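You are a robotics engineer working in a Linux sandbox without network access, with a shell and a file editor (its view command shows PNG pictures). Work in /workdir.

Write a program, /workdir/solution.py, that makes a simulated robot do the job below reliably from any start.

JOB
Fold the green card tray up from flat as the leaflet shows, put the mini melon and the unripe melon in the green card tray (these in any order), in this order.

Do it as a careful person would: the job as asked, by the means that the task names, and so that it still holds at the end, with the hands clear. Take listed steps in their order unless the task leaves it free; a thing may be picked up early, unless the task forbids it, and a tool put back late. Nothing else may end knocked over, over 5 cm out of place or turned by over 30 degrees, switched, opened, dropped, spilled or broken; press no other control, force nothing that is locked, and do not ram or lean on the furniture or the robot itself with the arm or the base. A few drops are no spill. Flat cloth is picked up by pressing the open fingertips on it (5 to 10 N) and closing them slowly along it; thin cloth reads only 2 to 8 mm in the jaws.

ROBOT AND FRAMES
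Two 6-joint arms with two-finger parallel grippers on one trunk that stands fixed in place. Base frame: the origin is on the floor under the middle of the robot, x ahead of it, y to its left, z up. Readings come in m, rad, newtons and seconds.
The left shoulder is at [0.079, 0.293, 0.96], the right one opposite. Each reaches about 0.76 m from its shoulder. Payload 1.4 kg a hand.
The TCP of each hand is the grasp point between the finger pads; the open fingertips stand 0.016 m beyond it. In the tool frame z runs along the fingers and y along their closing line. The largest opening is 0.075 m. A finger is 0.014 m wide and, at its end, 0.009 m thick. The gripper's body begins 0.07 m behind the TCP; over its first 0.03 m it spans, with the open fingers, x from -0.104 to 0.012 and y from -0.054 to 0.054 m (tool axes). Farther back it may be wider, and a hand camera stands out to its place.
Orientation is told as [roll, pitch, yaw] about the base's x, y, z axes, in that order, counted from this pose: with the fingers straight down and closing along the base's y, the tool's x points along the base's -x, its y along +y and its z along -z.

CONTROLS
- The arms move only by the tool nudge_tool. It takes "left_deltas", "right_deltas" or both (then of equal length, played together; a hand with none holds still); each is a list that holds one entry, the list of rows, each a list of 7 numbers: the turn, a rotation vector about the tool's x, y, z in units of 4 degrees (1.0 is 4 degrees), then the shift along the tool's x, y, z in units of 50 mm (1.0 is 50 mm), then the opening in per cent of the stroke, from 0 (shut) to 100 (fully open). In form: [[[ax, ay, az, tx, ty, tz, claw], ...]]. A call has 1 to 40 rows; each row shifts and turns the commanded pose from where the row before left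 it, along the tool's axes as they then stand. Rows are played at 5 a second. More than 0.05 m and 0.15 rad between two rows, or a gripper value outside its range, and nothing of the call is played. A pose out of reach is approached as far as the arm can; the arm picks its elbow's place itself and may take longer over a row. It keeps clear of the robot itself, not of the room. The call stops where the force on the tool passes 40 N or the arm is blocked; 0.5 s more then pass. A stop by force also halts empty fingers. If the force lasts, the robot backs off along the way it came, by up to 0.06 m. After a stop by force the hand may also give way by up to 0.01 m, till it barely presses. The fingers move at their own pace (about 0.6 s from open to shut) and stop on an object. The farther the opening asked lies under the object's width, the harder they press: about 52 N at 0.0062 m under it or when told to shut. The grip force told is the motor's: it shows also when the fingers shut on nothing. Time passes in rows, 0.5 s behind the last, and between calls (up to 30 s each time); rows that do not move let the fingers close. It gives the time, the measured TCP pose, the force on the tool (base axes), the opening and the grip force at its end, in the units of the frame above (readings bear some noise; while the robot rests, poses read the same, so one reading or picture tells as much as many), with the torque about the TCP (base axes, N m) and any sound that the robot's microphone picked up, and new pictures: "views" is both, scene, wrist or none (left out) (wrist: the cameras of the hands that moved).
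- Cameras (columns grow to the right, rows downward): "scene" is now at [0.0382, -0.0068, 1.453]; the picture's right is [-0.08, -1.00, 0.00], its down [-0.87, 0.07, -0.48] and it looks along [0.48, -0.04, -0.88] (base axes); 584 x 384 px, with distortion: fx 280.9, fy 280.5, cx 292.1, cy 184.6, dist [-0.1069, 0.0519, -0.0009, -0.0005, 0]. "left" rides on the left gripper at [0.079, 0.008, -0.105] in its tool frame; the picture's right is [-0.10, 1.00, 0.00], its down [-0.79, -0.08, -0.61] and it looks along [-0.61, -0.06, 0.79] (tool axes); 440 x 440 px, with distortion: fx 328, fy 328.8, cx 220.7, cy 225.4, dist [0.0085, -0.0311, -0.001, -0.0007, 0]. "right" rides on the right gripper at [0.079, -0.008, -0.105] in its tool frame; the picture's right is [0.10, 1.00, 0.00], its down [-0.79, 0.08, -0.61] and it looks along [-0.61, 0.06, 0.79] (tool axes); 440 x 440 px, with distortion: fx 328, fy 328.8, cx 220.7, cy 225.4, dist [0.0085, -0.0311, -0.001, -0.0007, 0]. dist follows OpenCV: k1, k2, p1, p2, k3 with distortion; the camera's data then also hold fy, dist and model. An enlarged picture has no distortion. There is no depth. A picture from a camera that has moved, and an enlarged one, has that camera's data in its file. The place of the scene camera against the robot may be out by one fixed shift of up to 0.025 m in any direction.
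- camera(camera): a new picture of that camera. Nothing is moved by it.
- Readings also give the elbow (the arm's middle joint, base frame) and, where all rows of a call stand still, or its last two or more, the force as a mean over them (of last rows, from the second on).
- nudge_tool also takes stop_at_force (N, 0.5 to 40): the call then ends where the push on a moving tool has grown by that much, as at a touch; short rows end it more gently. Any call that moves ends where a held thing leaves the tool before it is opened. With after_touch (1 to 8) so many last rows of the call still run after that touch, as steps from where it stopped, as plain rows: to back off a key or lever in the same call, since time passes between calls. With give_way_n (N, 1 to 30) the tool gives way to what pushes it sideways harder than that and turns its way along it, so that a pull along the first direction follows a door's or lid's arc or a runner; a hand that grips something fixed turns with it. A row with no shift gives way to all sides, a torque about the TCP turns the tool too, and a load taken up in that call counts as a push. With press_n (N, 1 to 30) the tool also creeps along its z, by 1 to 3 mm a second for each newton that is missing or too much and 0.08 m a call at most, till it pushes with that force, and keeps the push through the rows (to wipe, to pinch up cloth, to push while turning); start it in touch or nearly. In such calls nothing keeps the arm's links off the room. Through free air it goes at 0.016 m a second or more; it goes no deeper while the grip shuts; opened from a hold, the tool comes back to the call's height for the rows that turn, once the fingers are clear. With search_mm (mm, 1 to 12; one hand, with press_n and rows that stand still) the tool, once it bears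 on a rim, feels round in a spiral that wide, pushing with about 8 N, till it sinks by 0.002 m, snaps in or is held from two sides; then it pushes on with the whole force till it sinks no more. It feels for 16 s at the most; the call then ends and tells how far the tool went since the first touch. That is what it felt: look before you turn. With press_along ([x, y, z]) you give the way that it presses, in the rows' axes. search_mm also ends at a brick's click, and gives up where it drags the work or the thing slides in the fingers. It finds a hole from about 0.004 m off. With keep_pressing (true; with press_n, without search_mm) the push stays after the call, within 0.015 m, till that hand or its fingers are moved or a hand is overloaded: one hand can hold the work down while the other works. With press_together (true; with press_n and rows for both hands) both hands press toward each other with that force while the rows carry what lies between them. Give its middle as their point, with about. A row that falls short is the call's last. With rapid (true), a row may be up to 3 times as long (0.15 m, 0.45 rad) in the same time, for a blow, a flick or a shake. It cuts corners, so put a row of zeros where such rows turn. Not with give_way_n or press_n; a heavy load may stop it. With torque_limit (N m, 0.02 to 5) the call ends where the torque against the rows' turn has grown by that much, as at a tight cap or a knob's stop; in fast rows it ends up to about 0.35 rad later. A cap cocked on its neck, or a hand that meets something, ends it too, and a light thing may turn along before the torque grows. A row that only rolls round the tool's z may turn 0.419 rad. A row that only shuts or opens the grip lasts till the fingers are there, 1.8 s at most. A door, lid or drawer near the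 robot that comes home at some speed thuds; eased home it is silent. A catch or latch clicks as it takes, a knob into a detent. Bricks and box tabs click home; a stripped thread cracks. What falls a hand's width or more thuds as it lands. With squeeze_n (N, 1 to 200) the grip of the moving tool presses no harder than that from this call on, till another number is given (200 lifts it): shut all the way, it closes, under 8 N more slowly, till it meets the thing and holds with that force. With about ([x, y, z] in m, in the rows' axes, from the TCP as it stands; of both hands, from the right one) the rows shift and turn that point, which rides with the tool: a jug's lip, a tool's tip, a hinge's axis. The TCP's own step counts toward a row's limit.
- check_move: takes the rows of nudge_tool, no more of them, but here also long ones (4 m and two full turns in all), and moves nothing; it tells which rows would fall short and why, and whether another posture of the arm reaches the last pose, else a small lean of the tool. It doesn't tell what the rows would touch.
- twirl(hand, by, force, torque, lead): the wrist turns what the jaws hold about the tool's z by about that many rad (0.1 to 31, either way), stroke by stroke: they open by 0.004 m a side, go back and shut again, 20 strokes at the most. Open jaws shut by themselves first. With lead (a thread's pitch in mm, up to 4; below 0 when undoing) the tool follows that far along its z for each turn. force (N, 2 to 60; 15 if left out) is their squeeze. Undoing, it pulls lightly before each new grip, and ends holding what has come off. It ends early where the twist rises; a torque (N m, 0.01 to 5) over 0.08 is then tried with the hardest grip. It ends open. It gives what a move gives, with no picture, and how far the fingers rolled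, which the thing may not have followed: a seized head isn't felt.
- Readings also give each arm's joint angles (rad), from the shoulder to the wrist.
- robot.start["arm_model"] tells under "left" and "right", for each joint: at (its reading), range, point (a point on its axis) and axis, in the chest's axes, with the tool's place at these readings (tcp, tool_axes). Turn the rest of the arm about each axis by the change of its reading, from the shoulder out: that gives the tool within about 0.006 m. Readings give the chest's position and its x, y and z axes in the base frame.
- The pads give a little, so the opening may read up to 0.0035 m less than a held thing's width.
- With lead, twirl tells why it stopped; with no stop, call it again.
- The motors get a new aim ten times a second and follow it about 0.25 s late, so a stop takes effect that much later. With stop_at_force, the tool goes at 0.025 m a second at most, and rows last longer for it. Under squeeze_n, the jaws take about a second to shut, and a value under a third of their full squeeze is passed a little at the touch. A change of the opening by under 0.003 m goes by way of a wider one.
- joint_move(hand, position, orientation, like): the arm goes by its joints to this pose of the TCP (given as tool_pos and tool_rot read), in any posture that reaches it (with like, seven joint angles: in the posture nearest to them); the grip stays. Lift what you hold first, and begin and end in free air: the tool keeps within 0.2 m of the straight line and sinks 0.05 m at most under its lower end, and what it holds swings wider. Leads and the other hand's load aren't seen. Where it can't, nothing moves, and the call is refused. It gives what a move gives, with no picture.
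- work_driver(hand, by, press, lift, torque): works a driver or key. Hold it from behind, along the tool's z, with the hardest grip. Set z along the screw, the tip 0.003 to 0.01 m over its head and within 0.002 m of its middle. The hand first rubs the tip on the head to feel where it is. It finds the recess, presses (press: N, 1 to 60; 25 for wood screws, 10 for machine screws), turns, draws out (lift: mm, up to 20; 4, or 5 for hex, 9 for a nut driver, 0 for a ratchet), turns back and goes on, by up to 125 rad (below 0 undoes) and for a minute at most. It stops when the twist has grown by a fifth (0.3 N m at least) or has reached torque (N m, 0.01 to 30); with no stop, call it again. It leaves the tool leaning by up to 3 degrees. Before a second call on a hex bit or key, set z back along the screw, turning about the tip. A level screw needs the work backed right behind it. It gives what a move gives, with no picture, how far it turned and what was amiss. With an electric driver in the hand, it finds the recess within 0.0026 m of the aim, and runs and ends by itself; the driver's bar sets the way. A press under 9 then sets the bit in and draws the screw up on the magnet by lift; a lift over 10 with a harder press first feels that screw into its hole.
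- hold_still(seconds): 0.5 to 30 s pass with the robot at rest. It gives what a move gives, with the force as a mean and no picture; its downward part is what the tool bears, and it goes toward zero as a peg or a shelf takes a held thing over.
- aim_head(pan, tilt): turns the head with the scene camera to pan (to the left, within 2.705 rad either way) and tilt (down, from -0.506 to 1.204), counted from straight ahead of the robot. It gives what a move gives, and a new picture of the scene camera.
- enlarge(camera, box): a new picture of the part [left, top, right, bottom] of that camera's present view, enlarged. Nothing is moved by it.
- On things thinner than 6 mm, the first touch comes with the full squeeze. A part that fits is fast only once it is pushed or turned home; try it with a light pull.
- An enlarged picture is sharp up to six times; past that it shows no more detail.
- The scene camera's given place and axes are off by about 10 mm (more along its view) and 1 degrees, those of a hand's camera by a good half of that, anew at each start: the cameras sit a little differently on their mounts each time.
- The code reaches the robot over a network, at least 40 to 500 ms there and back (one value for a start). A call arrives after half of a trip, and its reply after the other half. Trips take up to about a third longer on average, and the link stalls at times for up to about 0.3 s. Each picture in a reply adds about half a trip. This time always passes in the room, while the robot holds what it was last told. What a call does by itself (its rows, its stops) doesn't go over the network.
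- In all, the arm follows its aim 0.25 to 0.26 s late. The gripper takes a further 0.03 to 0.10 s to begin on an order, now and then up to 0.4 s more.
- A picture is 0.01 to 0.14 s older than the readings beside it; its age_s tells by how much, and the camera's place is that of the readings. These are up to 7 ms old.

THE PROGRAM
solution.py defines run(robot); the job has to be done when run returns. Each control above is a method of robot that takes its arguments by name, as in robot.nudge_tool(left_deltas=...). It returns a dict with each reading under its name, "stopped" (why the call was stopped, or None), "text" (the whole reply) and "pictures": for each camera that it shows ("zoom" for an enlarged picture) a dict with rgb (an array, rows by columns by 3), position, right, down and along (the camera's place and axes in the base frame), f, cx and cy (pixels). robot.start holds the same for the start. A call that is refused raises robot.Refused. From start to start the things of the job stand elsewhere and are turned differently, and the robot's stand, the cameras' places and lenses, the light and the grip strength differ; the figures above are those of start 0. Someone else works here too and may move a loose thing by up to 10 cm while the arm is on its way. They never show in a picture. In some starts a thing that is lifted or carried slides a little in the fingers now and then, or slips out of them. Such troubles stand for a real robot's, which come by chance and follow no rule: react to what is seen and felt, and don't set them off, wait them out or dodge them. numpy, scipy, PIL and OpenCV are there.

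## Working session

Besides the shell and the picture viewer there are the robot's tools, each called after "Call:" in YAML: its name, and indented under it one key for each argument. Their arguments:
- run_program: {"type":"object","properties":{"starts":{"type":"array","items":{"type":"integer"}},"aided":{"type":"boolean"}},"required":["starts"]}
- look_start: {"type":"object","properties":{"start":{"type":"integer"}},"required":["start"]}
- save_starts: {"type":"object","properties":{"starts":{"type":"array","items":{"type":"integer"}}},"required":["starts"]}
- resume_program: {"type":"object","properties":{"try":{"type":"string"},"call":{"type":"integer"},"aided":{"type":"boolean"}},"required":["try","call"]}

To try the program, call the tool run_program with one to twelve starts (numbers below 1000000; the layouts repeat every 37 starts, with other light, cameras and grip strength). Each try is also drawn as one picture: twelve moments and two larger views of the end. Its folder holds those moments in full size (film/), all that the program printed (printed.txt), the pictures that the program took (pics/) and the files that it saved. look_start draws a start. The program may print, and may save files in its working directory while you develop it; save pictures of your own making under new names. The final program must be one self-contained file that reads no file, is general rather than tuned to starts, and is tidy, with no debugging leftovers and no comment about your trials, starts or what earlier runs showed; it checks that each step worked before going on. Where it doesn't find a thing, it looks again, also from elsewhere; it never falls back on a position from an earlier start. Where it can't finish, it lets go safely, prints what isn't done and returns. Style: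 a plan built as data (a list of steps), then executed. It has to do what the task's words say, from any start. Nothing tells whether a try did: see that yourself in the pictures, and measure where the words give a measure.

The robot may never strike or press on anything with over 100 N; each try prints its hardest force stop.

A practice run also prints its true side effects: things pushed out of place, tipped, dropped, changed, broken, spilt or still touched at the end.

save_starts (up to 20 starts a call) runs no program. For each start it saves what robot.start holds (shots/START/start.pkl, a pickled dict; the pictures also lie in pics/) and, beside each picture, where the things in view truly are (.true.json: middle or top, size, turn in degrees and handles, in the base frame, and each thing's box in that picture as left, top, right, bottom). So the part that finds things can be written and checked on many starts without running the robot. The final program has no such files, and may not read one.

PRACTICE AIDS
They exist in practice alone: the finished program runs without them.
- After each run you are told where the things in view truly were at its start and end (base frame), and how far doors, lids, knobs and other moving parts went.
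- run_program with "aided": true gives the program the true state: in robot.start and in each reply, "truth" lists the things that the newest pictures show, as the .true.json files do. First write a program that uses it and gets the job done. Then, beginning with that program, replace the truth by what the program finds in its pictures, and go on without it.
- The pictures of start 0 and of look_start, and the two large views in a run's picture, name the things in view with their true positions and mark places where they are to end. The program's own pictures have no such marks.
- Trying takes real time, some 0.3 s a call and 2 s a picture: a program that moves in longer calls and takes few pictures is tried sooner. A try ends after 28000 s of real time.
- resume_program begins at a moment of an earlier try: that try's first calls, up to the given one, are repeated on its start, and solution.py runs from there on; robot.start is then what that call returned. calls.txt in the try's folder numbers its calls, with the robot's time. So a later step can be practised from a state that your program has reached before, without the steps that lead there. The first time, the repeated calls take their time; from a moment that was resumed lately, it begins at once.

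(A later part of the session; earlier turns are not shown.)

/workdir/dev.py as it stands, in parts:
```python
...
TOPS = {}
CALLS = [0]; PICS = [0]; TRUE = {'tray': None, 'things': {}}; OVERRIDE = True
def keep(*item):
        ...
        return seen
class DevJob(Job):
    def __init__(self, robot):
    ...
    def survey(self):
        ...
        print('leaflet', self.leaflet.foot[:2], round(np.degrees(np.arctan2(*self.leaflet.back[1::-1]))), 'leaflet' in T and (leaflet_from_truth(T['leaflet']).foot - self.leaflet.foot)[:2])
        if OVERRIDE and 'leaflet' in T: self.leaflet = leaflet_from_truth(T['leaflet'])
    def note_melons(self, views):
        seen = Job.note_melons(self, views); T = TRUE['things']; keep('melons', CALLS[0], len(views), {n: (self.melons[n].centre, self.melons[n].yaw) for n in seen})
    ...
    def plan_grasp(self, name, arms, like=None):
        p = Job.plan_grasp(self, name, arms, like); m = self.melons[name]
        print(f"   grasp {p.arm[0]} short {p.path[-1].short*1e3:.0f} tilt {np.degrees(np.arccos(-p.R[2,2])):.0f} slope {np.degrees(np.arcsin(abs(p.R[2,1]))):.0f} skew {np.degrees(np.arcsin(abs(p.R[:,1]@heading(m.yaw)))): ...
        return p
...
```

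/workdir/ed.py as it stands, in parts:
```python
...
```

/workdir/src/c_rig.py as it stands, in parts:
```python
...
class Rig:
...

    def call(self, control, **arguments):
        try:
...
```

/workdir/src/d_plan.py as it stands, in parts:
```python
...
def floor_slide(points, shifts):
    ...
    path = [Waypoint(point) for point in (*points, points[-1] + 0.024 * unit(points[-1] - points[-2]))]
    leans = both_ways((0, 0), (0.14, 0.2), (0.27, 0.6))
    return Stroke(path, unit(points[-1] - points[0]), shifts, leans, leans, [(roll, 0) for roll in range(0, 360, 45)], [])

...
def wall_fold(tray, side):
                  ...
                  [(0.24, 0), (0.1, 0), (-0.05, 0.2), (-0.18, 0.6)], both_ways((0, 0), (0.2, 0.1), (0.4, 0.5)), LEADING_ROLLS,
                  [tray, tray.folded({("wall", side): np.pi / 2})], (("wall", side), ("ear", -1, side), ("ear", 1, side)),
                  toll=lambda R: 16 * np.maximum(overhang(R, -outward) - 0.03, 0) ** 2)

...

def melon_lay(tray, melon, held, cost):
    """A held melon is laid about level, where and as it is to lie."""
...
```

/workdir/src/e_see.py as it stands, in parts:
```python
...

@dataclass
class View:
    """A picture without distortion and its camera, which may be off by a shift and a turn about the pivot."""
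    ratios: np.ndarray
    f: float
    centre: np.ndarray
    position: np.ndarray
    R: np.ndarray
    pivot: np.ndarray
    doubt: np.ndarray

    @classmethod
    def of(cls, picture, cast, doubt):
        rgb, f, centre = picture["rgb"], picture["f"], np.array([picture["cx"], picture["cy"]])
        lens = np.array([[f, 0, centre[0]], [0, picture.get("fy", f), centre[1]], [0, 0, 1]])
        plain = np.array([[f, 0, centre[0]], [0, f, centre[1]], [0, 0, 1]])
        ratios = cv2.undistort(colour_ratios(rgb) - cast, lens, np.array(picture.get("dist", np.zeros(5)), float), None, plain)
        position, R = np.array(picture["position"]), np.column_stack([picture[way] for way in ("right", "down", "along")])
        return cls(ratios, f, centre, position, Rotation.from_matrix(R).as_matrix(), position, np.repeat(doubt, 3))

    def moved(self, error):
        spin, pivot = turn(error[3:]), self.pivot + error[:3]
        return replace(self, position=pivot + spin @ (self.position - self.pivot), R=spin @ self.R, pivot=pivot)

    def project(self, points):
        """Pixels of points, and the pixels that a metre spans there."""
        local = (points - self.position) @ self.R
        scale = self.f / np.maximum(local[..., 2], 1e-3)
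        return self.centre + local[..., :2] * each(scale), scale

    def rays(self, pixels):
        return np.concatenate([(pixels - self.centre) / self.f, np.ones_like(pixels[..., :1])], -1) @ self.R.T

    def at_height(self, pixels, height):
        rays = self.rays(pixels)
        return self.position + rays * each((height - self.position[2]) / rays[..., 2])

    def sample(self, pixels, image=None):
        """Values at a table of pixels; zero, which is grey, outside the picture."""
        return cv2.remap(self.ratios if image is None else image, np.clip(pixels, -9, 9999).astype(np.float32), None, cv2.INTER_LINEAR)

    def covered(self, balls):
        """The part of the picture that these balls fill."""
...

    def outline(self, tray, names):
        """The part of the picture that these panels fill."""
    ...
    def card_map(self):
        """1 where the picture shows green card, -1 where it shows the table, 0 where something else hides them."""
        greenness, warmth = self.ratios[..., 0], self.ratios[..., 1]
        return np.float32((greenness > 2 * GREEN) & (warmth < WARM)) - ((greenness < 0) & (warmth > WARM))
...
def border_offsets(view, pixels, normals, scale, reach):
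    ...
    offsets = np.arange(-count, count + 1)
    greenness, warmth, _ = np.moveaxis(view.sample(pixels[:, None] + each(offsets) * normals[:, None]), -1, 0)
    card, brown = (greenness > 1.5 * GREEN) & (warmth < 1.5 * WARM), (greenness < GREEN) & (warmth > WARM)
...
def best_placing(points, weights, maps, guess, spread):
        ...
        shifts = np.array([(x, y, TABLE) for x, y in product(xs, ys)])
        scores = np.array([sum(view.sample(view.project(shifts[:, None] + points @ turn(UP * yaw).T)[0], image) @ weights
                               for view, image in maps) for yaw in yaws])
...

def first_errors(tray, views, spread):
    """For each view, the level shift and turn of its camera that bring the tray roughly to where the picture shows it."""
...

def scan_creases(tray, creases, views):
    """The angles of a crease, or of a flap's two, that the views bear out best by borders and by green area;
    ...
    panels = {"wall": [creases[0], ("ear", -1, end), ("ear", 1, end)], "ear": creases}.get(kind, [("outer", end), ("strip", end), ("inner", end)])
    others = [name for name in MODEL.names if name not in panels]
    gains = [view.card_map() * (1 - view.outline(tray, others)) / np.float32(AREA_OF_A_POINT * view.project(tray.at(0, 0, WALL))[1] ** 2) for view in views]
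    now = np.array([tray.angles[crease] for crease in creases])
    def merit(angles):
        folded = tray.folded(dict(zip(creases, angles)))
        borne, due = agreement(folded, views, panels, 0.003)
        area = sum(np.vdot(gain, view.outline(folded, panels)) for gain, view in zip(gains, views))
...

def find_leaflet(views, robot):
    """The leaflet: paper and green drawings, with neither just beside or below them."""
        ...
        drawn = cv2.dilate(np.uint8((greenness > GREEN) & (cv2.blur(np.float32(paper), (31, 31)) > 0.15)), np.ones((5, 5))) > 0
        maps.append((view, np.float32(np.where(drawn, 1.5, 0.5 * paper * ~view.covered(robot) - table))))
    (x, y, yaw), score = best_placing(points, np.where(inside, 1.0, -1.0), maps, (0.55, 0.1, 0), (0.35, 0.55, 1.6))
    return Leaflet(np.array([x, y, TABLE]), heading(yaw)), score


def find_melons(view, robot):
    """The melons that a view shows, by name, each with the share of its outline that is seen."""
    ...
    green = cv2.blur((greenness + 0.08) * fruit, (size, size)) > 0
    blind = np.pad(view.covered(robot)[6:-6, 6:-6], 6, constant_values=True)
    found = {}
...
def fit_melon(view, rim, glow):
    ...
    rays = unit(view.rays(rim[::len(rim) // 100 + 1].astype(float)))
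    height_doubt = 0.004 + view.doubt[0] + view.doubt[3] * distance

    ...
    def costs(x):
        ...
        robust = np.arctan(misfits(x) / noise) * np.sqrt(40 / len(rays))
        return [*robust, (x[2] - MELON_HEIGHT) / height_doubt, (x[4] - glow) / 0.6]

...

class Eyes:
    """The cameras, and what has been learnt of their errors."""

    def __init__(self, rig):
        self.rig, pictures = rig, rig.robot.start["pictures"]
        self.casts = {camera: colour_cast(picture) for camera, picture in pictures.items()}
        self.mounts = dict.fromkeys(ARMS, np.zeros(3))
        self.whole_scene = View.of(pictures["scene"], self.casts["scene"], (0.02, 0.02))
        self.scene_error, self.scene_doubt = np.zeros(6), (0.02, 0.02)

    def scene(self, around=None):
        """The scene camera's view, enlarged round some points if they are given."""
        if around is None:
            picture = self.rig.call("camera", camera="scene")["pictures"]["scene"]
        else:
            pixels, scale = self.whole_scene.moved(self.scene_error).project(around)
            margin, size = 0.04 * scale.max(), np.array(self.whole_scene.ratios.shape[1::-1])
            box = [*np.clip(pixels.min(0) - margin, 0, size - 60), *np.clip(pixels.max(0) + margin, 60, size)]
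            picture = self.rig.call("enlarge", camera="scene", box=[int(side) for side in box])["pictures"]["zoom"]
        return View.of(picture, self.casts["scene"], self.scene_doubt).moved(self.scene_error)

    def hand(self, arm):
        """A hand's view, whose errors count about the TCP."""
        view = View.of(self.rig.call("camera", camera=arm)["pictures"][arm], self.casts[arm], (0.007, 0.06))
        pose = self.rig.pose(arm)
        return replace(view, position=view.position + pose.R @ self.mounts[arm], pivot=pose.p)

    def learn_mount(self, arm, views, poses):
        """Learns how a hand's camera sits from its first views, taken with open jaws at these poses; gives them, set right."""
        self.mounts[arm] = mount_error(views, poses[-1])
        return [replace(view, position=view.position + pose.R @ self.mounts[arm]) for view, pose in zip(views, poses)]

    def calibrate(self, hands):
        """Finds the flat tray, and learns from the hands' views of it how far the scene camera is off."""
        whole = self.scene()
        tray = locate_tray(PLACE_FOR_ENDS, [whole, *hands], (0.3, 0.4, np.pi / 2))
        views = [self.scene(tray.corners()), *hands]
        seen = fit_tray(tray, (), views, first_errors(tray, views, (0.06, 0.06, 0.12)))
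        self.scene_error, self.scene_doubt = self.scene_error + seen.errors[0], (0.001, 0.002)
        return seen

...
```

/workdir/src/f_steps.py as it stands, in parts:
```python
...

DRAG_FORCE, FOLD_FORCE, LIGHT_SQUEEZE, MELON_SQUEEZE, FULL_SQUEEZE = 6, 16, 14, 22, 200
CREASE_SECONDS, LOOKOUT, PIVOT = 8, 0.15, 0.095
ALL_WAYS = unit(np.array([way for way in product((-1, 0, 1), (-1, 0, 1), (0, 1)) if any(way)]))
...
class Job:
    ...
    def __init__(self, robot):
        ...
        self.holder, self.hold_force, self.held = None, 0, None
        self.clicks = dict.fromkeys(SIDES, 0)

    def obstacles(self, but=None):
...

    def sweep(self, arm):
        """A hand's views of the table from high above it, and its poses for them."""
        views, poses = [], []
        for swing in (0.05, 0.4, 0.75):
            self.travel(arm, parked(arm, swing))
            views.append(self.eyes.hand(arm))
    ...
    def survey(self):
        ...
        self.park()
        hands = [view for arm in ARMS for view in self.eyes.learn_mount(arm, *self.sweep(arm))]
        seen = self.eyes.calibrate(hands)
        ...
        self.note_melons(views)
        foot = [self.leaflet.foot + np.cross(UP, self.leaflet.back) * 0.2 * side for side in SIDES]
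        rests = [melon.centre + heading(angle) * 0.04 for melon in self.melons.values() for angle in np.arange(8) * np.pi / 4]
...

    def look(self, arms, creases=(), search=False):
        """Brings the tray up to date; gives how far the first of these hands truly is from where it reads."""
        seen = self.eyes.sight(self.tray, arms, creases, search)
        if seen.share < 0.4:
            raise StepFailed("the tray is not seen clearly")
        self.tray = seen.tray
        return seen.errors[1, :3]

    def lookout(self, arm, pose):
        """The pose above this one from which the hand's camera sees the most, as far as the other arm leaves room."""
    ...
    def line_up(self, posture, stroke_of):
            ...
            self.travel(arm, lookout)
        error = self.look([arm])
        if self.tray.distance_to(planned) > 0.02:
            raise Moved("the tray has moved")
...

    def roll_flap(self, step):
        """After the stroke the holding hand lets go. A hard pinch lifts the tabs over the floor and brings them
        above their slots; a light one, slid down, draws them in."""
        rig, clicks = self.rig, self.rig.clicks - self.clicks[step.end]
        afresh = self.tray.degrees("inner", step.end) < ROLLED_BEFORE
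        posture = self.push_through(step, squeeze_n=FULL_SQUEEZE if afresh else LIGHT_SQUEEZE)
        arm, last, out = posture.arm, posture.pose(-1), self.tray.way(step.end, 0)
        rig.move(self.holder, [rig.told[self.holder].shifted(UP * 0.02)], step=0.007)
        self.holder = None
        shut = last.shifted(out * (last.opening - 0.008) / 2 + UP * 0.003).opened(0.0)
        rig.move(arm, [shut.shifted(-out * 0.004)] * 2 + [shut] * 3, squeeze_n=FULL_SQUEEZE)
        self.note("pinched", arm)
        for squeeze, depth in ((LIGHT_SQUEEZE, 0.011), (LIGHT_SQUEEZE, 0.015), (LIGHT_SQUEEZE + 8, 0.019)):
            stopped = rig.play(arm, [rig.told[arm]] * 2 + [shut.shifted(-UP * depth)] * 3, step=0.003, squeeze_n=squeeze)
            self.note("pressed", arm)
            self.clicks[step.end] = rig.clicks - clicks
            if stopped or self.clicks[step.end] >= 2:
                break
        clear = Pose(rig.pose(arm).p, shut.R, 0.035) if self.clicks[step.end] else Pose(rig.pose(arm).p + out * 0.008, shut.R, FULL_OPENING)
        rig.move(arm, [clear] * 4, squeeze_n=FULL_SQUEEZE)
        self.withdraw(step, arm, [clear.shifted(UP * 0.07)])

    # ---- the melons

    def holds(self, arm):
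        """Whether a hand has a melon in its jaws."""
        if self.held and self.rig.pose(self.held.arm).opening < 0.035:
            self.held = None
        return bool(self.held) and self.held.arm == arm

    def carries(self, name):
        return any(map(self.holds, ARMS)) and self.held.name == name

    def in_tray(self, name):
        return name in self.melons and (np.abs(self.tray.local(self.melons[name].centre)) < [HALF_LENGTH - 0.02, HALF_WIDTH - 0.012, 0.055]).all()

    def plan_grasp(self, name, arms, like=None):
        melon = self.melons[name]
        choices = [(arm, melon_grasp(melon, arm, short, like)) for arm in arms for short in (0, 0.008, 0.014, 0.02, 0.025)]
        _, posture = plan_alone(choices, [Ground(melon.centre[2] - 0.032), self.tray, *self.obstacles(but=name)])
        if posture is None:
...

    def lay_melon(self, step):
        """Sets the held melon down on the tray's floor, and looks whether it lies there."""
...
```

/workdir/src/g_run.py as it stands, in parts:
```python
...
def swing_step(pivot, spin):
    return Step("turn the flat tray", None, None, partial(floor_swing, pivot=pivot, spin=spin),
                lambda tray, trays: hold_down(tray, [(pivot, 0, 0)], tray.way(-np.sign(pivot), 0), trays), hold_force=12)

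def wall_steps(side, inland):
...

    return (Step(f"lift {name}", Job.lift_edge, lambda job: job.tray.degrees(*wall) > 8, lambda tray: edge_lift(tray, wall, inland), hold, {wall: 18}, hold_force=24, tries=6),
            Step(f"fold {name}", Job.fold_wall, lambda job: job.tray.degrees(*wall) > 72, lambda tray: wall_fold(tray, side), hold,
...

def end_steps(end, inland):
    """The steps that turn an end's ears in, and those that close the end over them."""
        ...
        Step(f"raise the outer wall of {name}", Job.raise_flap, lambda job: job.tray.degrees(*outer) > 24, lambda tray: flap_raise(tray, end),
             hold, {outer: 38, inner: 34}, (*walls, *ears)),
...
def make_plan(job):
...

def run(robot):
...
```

View /workdir/v/a.png

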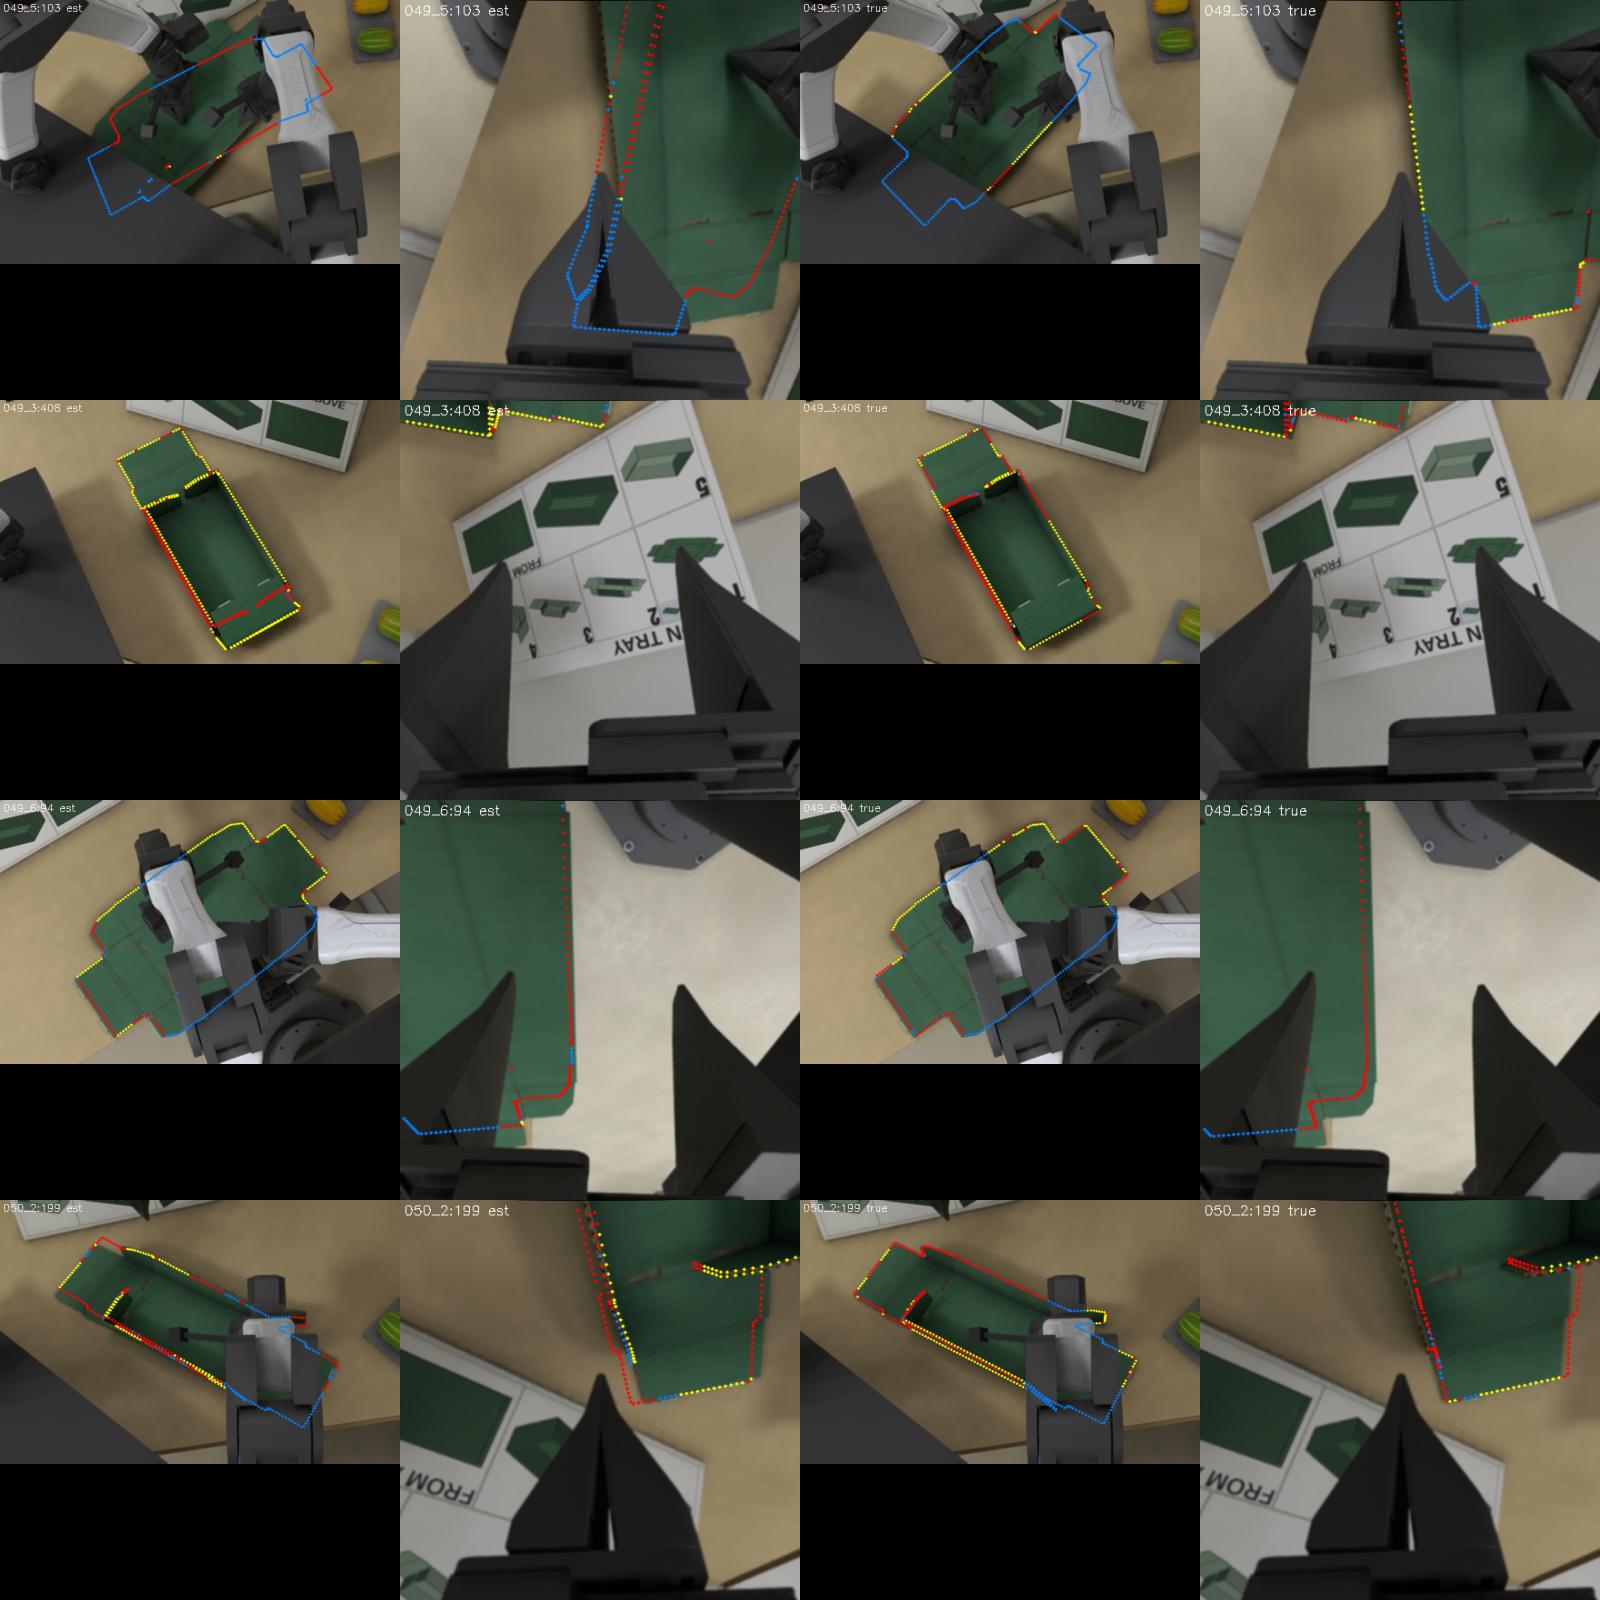

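```bash
cd /workdir && python3 - <<'E'
from ed import F
with F('src/e_see.py') as f:
    f.between('@dataclass\nclass View:','    def project(self, points):','''@dataclass
class View:
    """A picture without distortion and its camera, which may be off, by as much as the doubt, in a shift and a turn about the pivot.

    The error is what has been put right so far. The tints are the ratios with bright floor and paper made as warm as the table.
    """
    ratios: np.ndarray
    f: float
    centre: np.ndarray
    position: np.ndarray
    R: np.ndarray
    pivot: np.ndarray
    doubt: np.ndarray
    error: np.ndarray = field(default_factory=lambda: np.zeros(6))
    joints: np.ndarray = None
    tints: np.ndarray = None

    @classmethod
    def of(cls, picture, cast, doubt):
        rgb, f, centre = picture["rgb"], picture["f"], np.array([picture["cx"], picture["cy"]])
        lens = np.array([[f, 0, centre[0]], [0, picture.get("fy", f), centre[1]], [0, 0, 1]])
        plain = np.array([[f, 0, centre[0]], [0, f, centre[1]], [0, 0, 1]])
        ratios = cv2.undistort(colour_ratios(rgb) - cast, lens, np.array(picture.get("dist", np.zeros(5)), float), None, plain)
        position, R = np.array(picture["position"]), np.column_stack([picture[way] for way in ("right", "down", "along")])
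        return cls(ratios, f, centre, position, Rotation.from_matrix(R).as_matrix(), position, doubt)

    def moved(self, error):
        spin, pivot = turn(error[3:]), self.pivot + error[:3]
        return replace(self, position=pivot + spin @ (self.position - self.pivot), R=spin @ self.R, pivot=pivot, error=self.error + error)

    def tinted(self, robot):
        greenness, warmth, brightness = np.moveaxis(self.ratios, -1, 0)
        card = np.append(brightness[(greenness > 2 * GREEN) & (warmth < WARM)], np.median(brightness))
        pale = (greenness < GREEN) & (brightness > np.percentile(card, 75) + 0.25) & ~self.covered(robot)
        return replace(self, tints=np.dstack([greenness, np.maximum(warmth, np.where(pale, 2 * WARM, -9)).astype(np.float32)]))

''')
    f.swap('''    def sample(self, pixels, image=None):
        """Values at a table of pixels; zero, which is grey, outside the picture."""
        return cv2.remap(self.ratios if image is None else image, np.clip(pixels, -9, 9999).astype(np.float32), None, cv2.INTER_LINEAR)

''','')
    f.swap('''    def at_height(self, pixels, height):
        rays = self.rays(pixels)
        return self.position + rays * each((height - self.position[2]) / rays[..., 2])

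''','')
    f.swap('''@dataclass
class View:''','''def sample(image, pixels):
    """Values at a table of pixels; zero, which is grey, outside the picture."""
    return cv2.remap(image, np.clip(pixels, -9, 9999).astype(np.float32), None, cv2.INTER_LINEAR)


@dataclass
class View:''')
    f.swap('''        """1 where the picture shows green card, -1 where it shows the table, 0 where something else hides them."""
        greenness, warmth = self.ratios[..., 0], self.ratios[..., 1]''','''        """1 where the picture shows green card, -1 where it shows what lies behind it, 0 where something hides both."""
        greenness, warmth = np.moveaxis(self.tints, -1, 0)''')
    f.swap("greenness, warmth, _ = np.moveaxis(view.sample(pixels[:, None] + each(offsets) * normals[:, None]), -1, 0)","greenness, warmth = np.moveaxis(sample(view.tints, pixels[:, None] + each(offsets) * normals[:, None]), -1, 0)")
    f.swap("sum(view.sample(view.project(shifts[:, None] + points @ turn(UP * yaw).T)[0], image) @ weights","sum(sample(image, view.project(shifts[:, None] + points @ turn(UP * yaw).T)[0]) @ weights")
    f.between('def first_errors(','def scan_creases(','''def first_error(tray, view, spread):
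    """The level shift and turn of a view's camera that bring the tray roughly to where the picture shows it."""
    shown = locate_tray(tray, [view], spread)
    spin = UP * (tray.yaw - shown.yaw)
    return np.array([*tray.at(0, 0) + turn(spin) @ (view.pivot - shown.at(0, 0)) - view.pivot, *spin])


''')
    f.swap('''    others = [name for name in MODEL.names if name not in panels]
''','''    others, hidden = [name for name in MODEL.names if name not in panels], [("ear", end, side) for side in SIDES if kind == "outer"]
''')
    f.swap("borne, due = agreement(folded, views, panels, 0.003)","borne, due = agreement(folded, views, panels + hidden, 0.003)")
    f.between('@dataclass\nclass Sighting','def find_leaflet(','''@dataclass
class Sighting:
    """The tray, the views as they were fitted to it, and for each the length of border that it bears out and that it should."""
    tray: Tray
    views: list
    borne: np.ndarray
    due: np.ndarray

    @property
    def share(self):
        return self.borne.sum() / max(self.due.sum(), 40)

    @property
    def merit(self):
        return (self.borne - 0.4 * self.due).sum()

    @property
    def sure(self):
        return self.share > 0.7 and (self.borne > 0.55 * self.due - 8).all()


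def fit_tray(tray, creases, views, errors):
    """Fits the tray to the views, beginning with these errors of theirs; the creases named may be anywhere in their range."""
    def doubt(free):
        return np.array([0.015, 0.015, 0.08] + [0.2 if crease in free else 0.03 for crease in CREASES])

    def moved(errors):
        return [view.moved(error) for view, error in zip(views, errors)]

    groups = [[crease, ("inner", crease[1])] if crease[0] == "outer" else [crease] for crease in creases if crease[0] != "inner"]
    reaches = (0.018, 0.014, 0.01, 0.007, 0.005)
    fitted, found = refine(tray, doubt(()), views, errors, reaches)
    for _ in range(3):
        before = fitted.numbers()
        for group in groups:
            fitted = scan_creases(fitted, group, moved(found))
        if np.abs(fitted.numbers() - before).max() < 0.1:
            break
        fitted, found = refine(replace(tray, angles=fitted.angles), doubt(creases), views, errors, reaches)
    fitted, found = refine(fitted, doubt(creases), views, found, (0.006, 0.004, 0.003))
    return Sighting(fitted, moved(found), *np.transpose([agreement(fitted, [view]) for view in moved(found)]))


''')
    f.swap("height_doubt = 0.004 + view.doubt[0] + view.doubt[3] * distance","height_doubt = 0.002 + np.hypot(view.doubt[2], view.doubt[3] * distance)")
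    f.swap("(x[4] - glow) / 0.6]","(x[4] - glow) / np.hypot(0.6, 0.025 * radius)]")
    f.between('class Eyes:','','''class Eyes:
    """The cameras, and what has been learnt of their errors."""

    def __init__(self, rig):
        self.rig, pictures = rig, rig.robot.start["pictures"]
        self.casts = {camera: colour_cast(picture) for camera, picture in pictures.items()}
        self.mounts, self.plays = dict.fromkeys(ARMS, np.zeros(3)), {arm: Play(arm) for arm in ARMS}
        self.scene_error, self.scene_doubt = np.zeros(6), np.full(6, 0.02)
        self.whole_scene = View.of(pictures["scene"], self.casts["scene"], self.scene_doubt)

    def scene(self, around=None):
        """The scene camera's view, enlarged round some points if they are given."""
        if around is None:
            picture = self.rig.call("camera", camera="scene")["pictures"]["scene"]
        else:
            pixels, scale = self.whole_scene.moved(self.scene_error).project(around)
            margin, size = 0.04 * scale.max(), np.array(self.whole_scene.ratios.shape[1::-1])
            box = [*np.clip(pixels.min(0) - margin, 0, size - 60), *np.clip(pixels.max(0) + margin, 60, size)]
            picture = self.rig.call("enlarge", camera="scene", box=[int(side) for side in box])["pictures"]["zoom"]
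        return View.of(picture, self.casts["scene"], self.scene_doubt).moved(self.scene_error).tinted(self.rig.all_balls())

    def hand(self, arm):
        """A hand's view, whose errors count about the TCP."""
        picture, play = self.rig.call("camera", camera=arm)["pictures"][arm], self.plays[arm]
        pose, q = self.rig.pose(arm), self.rig.joints(arm)
        view = View.of(picture, self.casts[arm], play.doubt(q))
        view = replace(view, position=view.position + pose.R @ self.mounts[arm], pivot=pose.p, joints=q)
        return view.tinted(self.rig.all_balls()).moved(play.error(q))

    def hand_error(self, arm):
        """How far a hand truly is from where it reads."""
        return self.plays[arm].error(self.rig.joints(arm))[:3]

    def learn_mount(self, arm, views, poses):
        """Learns how a hand's camera sits from its first views, taken with open jaws at these poses; gives them, set right."""
        self.mounts[arm] = mount_error(views, poses[-1])
        return [replace(view, position=view.position + pose.R @ self.mounts[arm]) for view, pose in zip(views, poses)]

    def learn_play(self, arms, seen):
        for arm, view, borne, due in zip(arms, seen.views[1:], seen.borne[1:], seen.due[1:]):
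            if borne > 0.75 * max(due, 70):
                self.plays[arm].learn(view.joints, view.error)

    def calibrate(self, arms, hands):
        """Finds the flat tray, and learns from these hands' views of it how far the scene camera is off."""
        tray = locate_tray(PLACE_FOR_ENDS, [self.scene(), *hands], (0.3, 0.4, np.pi / 2))
        views = [self.scene(tray.corners()), *hands]
        seen = fit_tray(tray, (), views, [first_error(tray, view, (0.06, 0.06, 0.12)) for view in views])
        if seen.share > 0.5:
            self.scene_error, self.scene_doubt = seen.views[0].error, np.repeat([0.001, 0.002], 3)
            self.learn_play(arms, seen)
        return seen

    def sight(self, tray, arms, creases, search):
        """Looks at the tray with the scene camera and these hands; if it isn't there, or if told so, all round that place."""
        hands, sightings = [self.hand(arm) for arm in arms], []
        for wide in (search, True):
            guess = locate_tray(tray, [self.scene(), *hands], (0.14, 0.14, 0.7)) if wide else tray
            errors = [first_error(guess, view, (0.02, 0.02, 0.1)) if sightings else np.zeros(6) for view in hands]
            sightings.append(fit_tray(guess, creases, [self.scene(guess.corners()), *hands], [np.zeros(6), *errors]))
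            if sightings[-1].sure:
                break
        seen = max(sightings, key=lambda seen: seen.merit)
        self.learn_play(arms, seen)
        return seen
''')
with F('src/c_rig.py') as f:
    f.swap('''    def call(self, control''','''    def all_balls(self):
        return np.vstack([self.balls(arm) for arm in ARMS])

    def call(self, control''')
E
grep -n "at_height\|\.sample(\|first_errors\|robot_balls\|seen.errors" src/*.py
```

```text
src/f_steps.py:56:        views = [self.eyes.scene(), *(view.moved(error) for view, error in zip(hands, seen.errors[1:]))]
src/f_steps.py:57:        self.leaflet, _ = find_leaflet(views, self.robot_balls())
src/f_steps.py:68:    def robot_balls(self):
src/f_steps.py:74:                         for name, (melon, share) in find_melons(view, self.robot_balls()).items()), key=lambda sight: sight[0])
src/f_steps.py:92:        return seen.errors[1, :3]
```

```bash
cd /workdir && python3 - <<'E'
from ed import F
with F('src/e_see.py') as f:
    f.swap('''    The error is what has been put right so far. The tints are the ratios with bright floor and paper made as warm as the table.
''','''    The error is what has been put right so far. The tints are greenness and warmth, with pale floor and paper counted as table.
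''')
    f.swap('''    tints: np.ndarray = None
''','''    tints: np.ndarray = None
    robot: np.ndarray = None
''')
    f.between('    def tinted(self, robot):','    def project(self','''    def with_robot(self, balls):
        """The view with the mask of the robot, which these balls fill, and its tints."""
        mask, ahead = np.zeros(self.ratios.shape[:2], np.uint8), (balls[:, :3] - self.position) @ self.R[:, 2] > balls[:, 3] + 0.02
        for pixel, scale, radius in zip(*self.project(balls[ahead, :3]), balls[ahead, 3]):
            cv2.circle(mask, pixel.astype(int).tolist(), int(radius * scale) + 2, 1, -1)
        greenness, warmth, brightness = np.moveaxis(self.ratios, -1, 0)
        card = np.append(brightness[(greenness > 2 * GREEN) & (warmth < WARM)], np.median(brightness))
        pale = (greenness < GREEN) & (brightness > np.percentile(card, 75) + 0.25) & (mask == 0)
        return replace(self, robot=mask > 0, tints=np.dstack([greenness, np.where(pale, np.maximum(warmth, 2 * WARM), warmth)]))

''')
    f.between('    def covered(self, balls):','    def outline(self','')
    f.swap("def find_leaflet(views, robot):","def find_leaflet(views):"); f.swap("~view.covered(robot) - table","~view.robot - table")
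    f.swap("def find_melons(view, robot):","def find_melons(view):"); f.swap("view.covered(robot)[6:-6","view.robot[6:-6")
    f.swap(".moved(self.scene_error).tinted(",".moved(self.scene_error).with_robot("); f.swap("view.tinted(","view.with_robot(")
    f.swap("    (x, y, yaw), score = best_placing","    (x, y, yaw), _ = best_placing"); f.swap("heading(yaw)), score","heading(yaw))")
with F('src/d_plan.py') as f:
    f.swap('''                  [tray, tray.folded({("wall", side): np.pi / 2})], (("wall", side), ("ear", -1, side), ("ear", 1, side)),
''','''                  [tray, *(tray.folded({("wall", side): np.radians(angle)}) for angle in (90, 120, 150))], (("wall", side), ("ear", -1, side), ("ear", 1, side)),
''')
    f.swap('''    leans = both_ways((0, 0), (0.14, 0.2), (0.27, 0.6))
    return Stroke(path, unit(points[-1] - points[0]), shifts, leans, leans, [(roll, 0) for roll in range(0, 360, 45)], [])''',
'''    return Stroke(path, unit(points[-1] - points[0]), shifts, [(0, 0.1), (0.14, 0), (0.27, 0.4), (-0.12, 0.7)],
                  both_ways((0, 0), (0.14, 0.2), (0.27, 0.6)), [(roll, 0) for roll in range(0, 360, 45)], [])''')
    f.swap('''def melon_lay(''','''def melon_roll(melon, arm):
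    """A melon that is too far for a good grip is rolled nearer under the shut fingertips."""
    across = heading(melon.yaw + np.pi / 2)
    across = across * np.sign(across @ (melon.centre - ARM_BASE[arm]))
    path = [Waypoint(melon.centre + across * out + UP * (MELON_WIDE + up), force=-UP * push)
            for out, up, push in ((0.007, 0.018, 0), (0.007, -0.001, 1), (0.007, -0.001, 3), (-0.014, 0, 3), (-0.035, -0.002, 3), (-0.035, 0.02, 0))]
    return Stroke(path, unit((melon.centre - ARM_BASE[arm]) * [1, 1, 0]), NO_SHIFT, [(-np.tan(tilt), tilt) for tilt in np.radians(np.arange(30, 77, 4))],
                  [(0, 0)], [(90, 0), (180, 0), (270, 0)], [], slack=0.002)


def melon_lay(''')
with F('src/f_steps.py') as f:
    f.swap('''DRAG_FORCE, FOLD_FORCE, LIGHT_SQUEEZE, MELON_SQUEEZE, FULL_SQUEEZE = 6, 16, 14, 22, 200
''','''PIN_FORCE, DRAG_FORCE, FOLD_FORCE, RIM_FORCE = 6, 10, 16, 18
LIGHT_SQUEEZE, MELON_SQUEEZE, FULL_SQUEEZE = 14, 22, 200
TAB_SQUEEZES = [(FULL_SQUEEZE, 14, 14), (24, 12, 16), (FULL_SQUEEZE, 8, 14), (FULL_SQUEEZE, 16, 12), (34, 10, 16)]  # a pinch, then two slides
''')
    f.between('    def sweep(self, arm):','        views, poses = [], []','''    def sweep(self, arm, swings=(0.05, 0.4, 0.75)):
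        """A hand's views of the table from high above it, and its poses for them."""
''')
    f.swap("        for swing in (0.05, 0.4, 0.75):\n","        for swing in swings:\n")
    f.between("        hands = [view for arm in ARMS for view in self.eyes.learn_mount","        foot = [self.leaflet.foot","""        for swings in ((0.05, 0.4, 0.75), (0.2, 0.55, 0.9)):
            arms, hands = zip(*((arm, view) for arm in ARMS for view in self.eyes.learn_mount(arm, *self.sweep(arm, swings))))
            if seen := self.eyes.calibrate(arms, hands):
                break
        else:
            raise StepFailed("the flat tray is not seen")
        views = [self.eyes.scene(), *seen.views[1:]]
        self.tray, self.leaflet = seen.tray, find_leaflet(views)
        self.note_melons(views)
""")
    f.swap('''    def robot_balls(self):
        return np.vstack([self.rig.balls(arm) for arm in ARMS])

''','')
    f.swap("find_melons(view, self.robot_balls())","find_melons(view)")
    f.between("    def look(self, arms, creases","    def lookout(",'''    def look(self, arms, creases=(), search=False):
        """Brings the tray up to date; gives how far these hands truly are from where they read."""
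        seen = self.eyes.sight(self.tray, arms, creases, search)
        if seen.share < 0.4:
            raise StepFailed("the tray is not seen clearly")
        self.tray = seen.tray
        return [view.error[:3] for view in seen.views[1:]]

''')
    f.swap("        error = self.look([arm])\n","        error, = self.look([arm])\n")
    f.between("    def roll_flap(self, step):","    # ---- the melons",'''    def roll_flap(self, step):
        """Rolls the inner wall down. Then the holding hand lets go, so that the tray can settle between the jaws."""
        rig, out = self.rig, self.tray.way(step.end, 0)
        afresh = self.tray.degrees("inner", step.end) < ROLLED_BEFORE
        posture = self.push_through(step, squeeze_n=FULL_SQUEEZE if afresh else LIGHT_SQUEEZE)
        arm, last, holder, self.holder = posture.arm, posture.pose(-1), self.holder, None
        rig.play(holder, [rig.told[holder].shifted(UP * 0.02)], step=0.007)
        self.seat_tabs(step.end, arm, last.shifted(out * (last.opening - 0.008) / 2).opened(0.0))
        home, here = self.clicks[step.end] > 0, rig.pose(arm).p
        clear = Pose(here, last.R, 0.035) if home else Pose(here + out * 0.008, last.R, FULL_OPENING)
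        rig.move(arm, [clear] * 4, squeeze_n=FULL_SQUEEZE)
        rig.move(arm, [clear.shifted(UP * 0.07)], step=0.015)
        if home:
            rim = Pose(np.array([*here[:2], last.p[2] + TABLE + OUTER + CARD - last.tip[2] + posture.shift[2]]), last.R)
            self.press_rim(step.end, arm, rim)
        self.look_back(arm, () if home else step.creases())

    def seat_tabs(self, end, arm, shut):
        """A hard pinch lifts the tabs over the floor and brings them above their slots; a light one, slid down, draws
        them in. The slots are narrow, so this is tried with several squeezes, till the tabs click."""
        rig, before, inward = self.rig, self.rig.clicks - self.clicks[end], self.tray.way(-end, 0)
        for attempt, (pinch, *slides) in enumerate(TAB_SQUEEZES):
            if attempt:
                rig.play(arm, [Pose(rig.pose(arm).p, shut.R, 0.018)] * 3 + [shut.opened(0.018)])
            raised_a_little = shut.shifted(UP * 0.003)
            rig.play(arm, [raised_a_little.shifted(inward * 0.004 * (not attempt))] * 2 + [raised_a_little] * 3, squeeze_n=pinch)
            self.note("pinched", arm)
            for squeeze, depth in zip(slides, (0.008, 0.012)):
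                rig.play(arm, [rig.told[arm]] * 3 + [shut.shifted(-UP * depth)] * 3, step=0.003, squeeze_n=squeeze)
                self.note("pressed", arm)
                self.clicks[end] = rig.clicks - before
                if self.clicks[end] >= 2:
                    return

    def press_rim(self, end, arm, rim):
        """Presses on the top of an end wall, to drive its tabs all the way down."""
        rig, before, above = self.rig, self.rig.clicks, rim.shifted(UP * 0.024)
        rig.move(arm, [above] * 4)
        rig.play(arm, [rim, *[pushing(arm, rim, -UP * RIM_FORCE)] * 4], step=0.006)
        self.note("pressed rim", arm)
        rig.move(arm, [above], step=0.012)
        self.clicks[end] += rig.clicks - before

''')
    f.between("    def plan_grasp(self","    def lay_melon(",'''    def as_read(self, name, arm):
        """A melon where a hand's readings would have it."""
        return replace(self.melons[name], centre=self.melons[name].centre - self.eyes.hand_error(arm))

    def plan_grasp(self, name, arms, like=None):
        choices = [(arm, melon_grasp(self.as_read(name, arm), arm, short, like)) for arm in arms for short in (0, 0.006, 0.01, 0.014, 0.019, 0.025)]
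        ground = Ground(self.as_read(name, arms[0]).centre[2] - 0.031)
        return plan_alone(choices, [ground, self.tray, *self.obstacles(but=name)])[1]

    def look_closely(self, name, arm, within, retreat):
        """Looks at a melon with the hand's camera; if it is not about where it was, the hand goes back."""
        planned = self.melons[name]
        if name not in self.note_melons([self.eyes.hand(arm)]) or length(self.melons[name].centre - planned.centre) > within:
            self.rig.move(arm, [retreat], step=0.015)
            raise Moved(f"the {name} is not where it was")

    def roll_nearer(self, name):
        """Rolls a melon a little toward the arm that reaches it best; tells whether one does."""
        def plan(arms):
            return plan_alone([(arm, melon_roll(self.as_read(name, arm), arm)) for arm in arms], [self.tray, *self.obstacles(but=name)])[1]

        if not (posture := plan(ARMS)):
            return False
        arm, above = posture.arm, posture.pose(0)
        lookout = above.shifted(-above.R[:, 2] * 0.05).opened(FULL_OPENING)
        self.travel(arm, lookout)
        self.look_closely(name, arm, 0.04, lookout)
        self.rig.move(arm, [lookout.opened(0.0)] * 3)
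        self.rig.move(arm, (plan([arm]) or posture).aims(), step=0.006)
        self.note("rolled", arm)
        self.rig.move(arm, [lookout], step=0.02)
        return True

    def pick_melon(self, step):
        """Closes in on a melon in stages, looking at it anew at each. After a failed grip it asks for a deeper one."""
        rig, name = self.rig, step.melon
        self.let_go()
        self.find_melon(name)
        if self.in_tray(name):
            return
        posture = self.plan_grasp(name, ARMS)
        if (not posture or posture.path[-1].short > (0.012 if self.grips[name] else 0.016)) and self.rolls[name] < 3 and self.roll_nearer(name):
            self.rolls[name] += 1
            raise Moved(f"the {name} has been rolled")
        if not posture:
            raise StepFailed(f"no hand can reach the {name}")
        arm = posture.arm
        self.travel(arm, posture.pose(0))
        for stage in (1, 2, 3):
            self.look_closely(name, arm, 0.06 / stage, posture.pose(0))
            posture = self.plan_grasp(name, [arm], posture.R) or posture
            lag = rig.told[arm].p - rig.pose(arm).p
            rig.move(arm, [posture.pose(index).shifted(lag) for index in (stage - 1, stage)], step=0.01)
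            self.note(f"stage {stage} lag {(lag * 1e3).round()} now {((posture.pose(stage).p - rig.pose(arm).p) @ posture.R * 1e3).round()}", arm)
        self.grips[name] += 1
        if length(posture.pose(3).p - rig.pose(arm).p) > 0.011:
            rig.move(arm, [posture.pose(1)], step=0.01)
            raise StepFailed(f"the fingers did not get round the {name}")
        grip = posture.pose(-1).shifted(lag)
        rig.move(arm, [grip], step=0.002)
        rig.move(arm, [grip.opened(0.0)] * 5, squeeze_n=MELON_SQUEEZE)
        axis = heading(self.melons.pop(name).yaw) @ posture.R
        self.held = Held(name, arm, rig.pose(arm).opening, posture.path[-1].short, np.arctan(axis[2] / axis[0]))
        self.note("gripped", arm)
        self.rise(arm, 0.05)
        self.note("risen", arm)

''')
    f.swap("        self.clicks = dict.fromkeys(SIDES, 0)\n","        self.clicks, self.grips, self.rolls = Counter(), Counter(), Counter()\n")
with F('src/e_see.py') as f:
    f.swap('''        """Finds the flat tray, and learns from these hands' views of it how far the scene camera is off."""''','''        """Finds the flat tray, if it can, and learns from these hands' views of it how far the scene camera is off."""''')
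    f.swap('''        if seen.share > 0.5:
            self.scene_error, self.scene_doubt = seen.views[0].error, np.repeat([0.001, 0.002], 3)
            self.learn_play(arms, seen)
        return seen
''','''        if seen.share < 0.5:
            return None
        self.scene_error, self.scene_doubt = seen.views[0].error, np.repeat([0.001, 0.002], 3)
        self.learn_play(arms, seen)
        return seen
''')
with F('src/g_run.py') as f:
    f.swap("hold_force=12)","hold_force=PIN_FORCE)")
    f.between('''    return (Step(f"lift {name}"''','def end_steps','''    fold = Step(f"fold {name}", Job.fold_wall, lambda job: job.tray.degrees(*wall) > 72, lambda tray: wall_fold(tray, side), hold,
                {wall: 86, ("ear", -1, side): -12, ("ear", 1, side): -12}, hold_force=24)
    return (Step(f"lift {name}", Job.lift_edge, lambda job: job.tray.degrees(*wall) > 8, lambda tray: edge_lift(tray, wall, inland), hold, {wall: 18}, hold_force=24, tries=6),
            [fold, replace(fold, name=f"crease {name} again", done=lambda job: job.tray.degrees(*wall) > 81, tries=2, needed=False)])


''')
    f.swap("{outer: 38, inner: 34}","{outer: 50, inner: 10}")
    f.swap("job.better_place([lift_near, fold_near])","job.better_place([lift_near, fold_near[0]])")
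    f.swap("[lift_far, fold_far, lift_near, fold_near] if hemmed_in else [lift_far, lift_near, fold_near, fold_far]","[lift_far, *fold_far, lift_near, *fold_near] if hemmed_in else [lift_far, lift_near, *fold_near, *fold_far]")
    f.between("def run(robot):","",'''def run(robot):
    job, plan = JOB(robot), [("the whole job", [])]
    try:
        job.survey()
        plan = make_plan(job)
        while plan:
            do_stage(job, plan[0][1], [step for _, steps in plan[1:] for step in steps])
            plan.pop(0)
    except StepFailed as trouble:
        print(f"Stopped: {trouble}. Not done: {'; '.join(title for title, _ in plan)}.")
    job.back_off()
''')
with F('dev.py') as f:
    f.swap("OVERRIDE = True","OVERRIDE = False")
    f.between("    def calibrate(self, hands):","class DevJob",'''    def calibrate(self, arms, hands):
        seen = Eyes.calibrate(self, arms, hands); true = TRUE['tray']
        if seen: print('survey', fmt(seen.tray), f'share {seen.share:.2f}', true and off(seen.tray, true), 'scene', (seen.views[0].error*1e3).round(), 'mounts', {a[0]: (m*1e3).round().tolist() for a, m in self.mounts.items()})
        keep('calibrate', CALLS[0], self.scene_error)
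        return seen
    def sight(self, tray, arms, creases, search):
        self.taken = []; first = CALLS[0] + 1; before = [self.hand_error(a) for a in arms]
        seen = Eyes.sight(self, tray, arms, creases, search); true = TRUE['tray']
        keep('sight', first, CALLS[0], tray.numbers(), arms, creases, search, self.scene_error, self.mounts, seen.tray.numbers(), [v.error for v in seen.views], seen.share, true and true.numbers())
        self.remark = f"s{seen.share:.2f}{'W' * (len(self.taken) > len(arms) + 1)} d{((seen.views[1].error[:3] - before[0])*1e3).round()}"
        if true: self.remark += ' off ' + off(seen.tray, true)
        return seen
''')
    f.swap("        if OVERRIDE and 'leaflet' in T: self.leaflet = leaflet_from_truth(T['leaflet'])\n","")
    f.swap("""        print(f"   grasp {p.arm[0]}""","""        if p: print(f"   grasp {p.arm[0]}""")
    f.swap("""w{p.opening*1e3:.0f}\"""","""w{p.opening*1e3:.1f}\"""")
    f.swap("s += ' ' + fmt(TRUE['tray'])","s += ' ' + (fmt(TRUE['tray']) if tag[:3] not in ('pin', 'pre') else ' '.join(f\"O{TRUE['tray'].degrees('outer', e):.1f} I{TRUE['tray'].degrees('inner', e):.1f}{TOPS.get(e)}\" for e in [int(np.sign(tray.local(p.tip)[0]))]))")
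with F('mock.py') as f:
    f.between("        e.calibrate =","    def note(",'''        V = replace(e.whole_scene, error=np.zeros(6))
        e.calibrate = lambda arms, hands: Sighting(tray_from_truth(T), [V]*7, np.full(7, 99), np.full(7, 99))
        e.sight = lambda tray, arms, *a: Sighting(tray, [V]*(1+len(arms)), np.full(1, 99), np.full(1, 99))
        G['find_leaflet'] = lambda *a: Leaflet(*pickle.load(open('/workdir/leaf.pkl', 'rb'))[robot.N % 37])
        G['find_melons'] = lambda *a: {k: (m, 1) for k, m in s.true.items() if not (s.held and s.held.name == k)}
''')
    f.swap("        if tag == 'pressed': s.rig.clicks += 2\n","""        if tag == 'pressed': s.rig.clicks += 2
        if tag == 'rolled':
            m = min(s.true.values(), key=lambda m: length(m.centre - s.rig.pose(arm).tip)); a = heading(m.yaw + np.pi/2); m.centre = m.centre - .018 * a * np.sign(a @ (m.centre - ARM_BASE[arm])); print('MOCK rolled')
""")
E
./mk.sh dev.py && time python3 mock.py 11 14
```

```text
11 (0.393,0.092,-30)  680s cpu 42 costs 1 3 2 2 1 2 1 2 0 0 0 0 0 0 to (0.393,0.092,-80) W ; MOCK rolled
14 (0.303,0.242,-56)  765s cpu 105 costs 2 2 2 2 2 2 3 1 3 0 0 1 2 1 1 to (0.361,0.152,-56) W ; SWING 0.095 (0.333,0.122,-31) W ; to (0.423,0.092,-61) W ; to (0.333,0.122,-71) W ; MOCK rolled
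real	1m47.624s
user	2m21.129s
sys	0m6.621s
```

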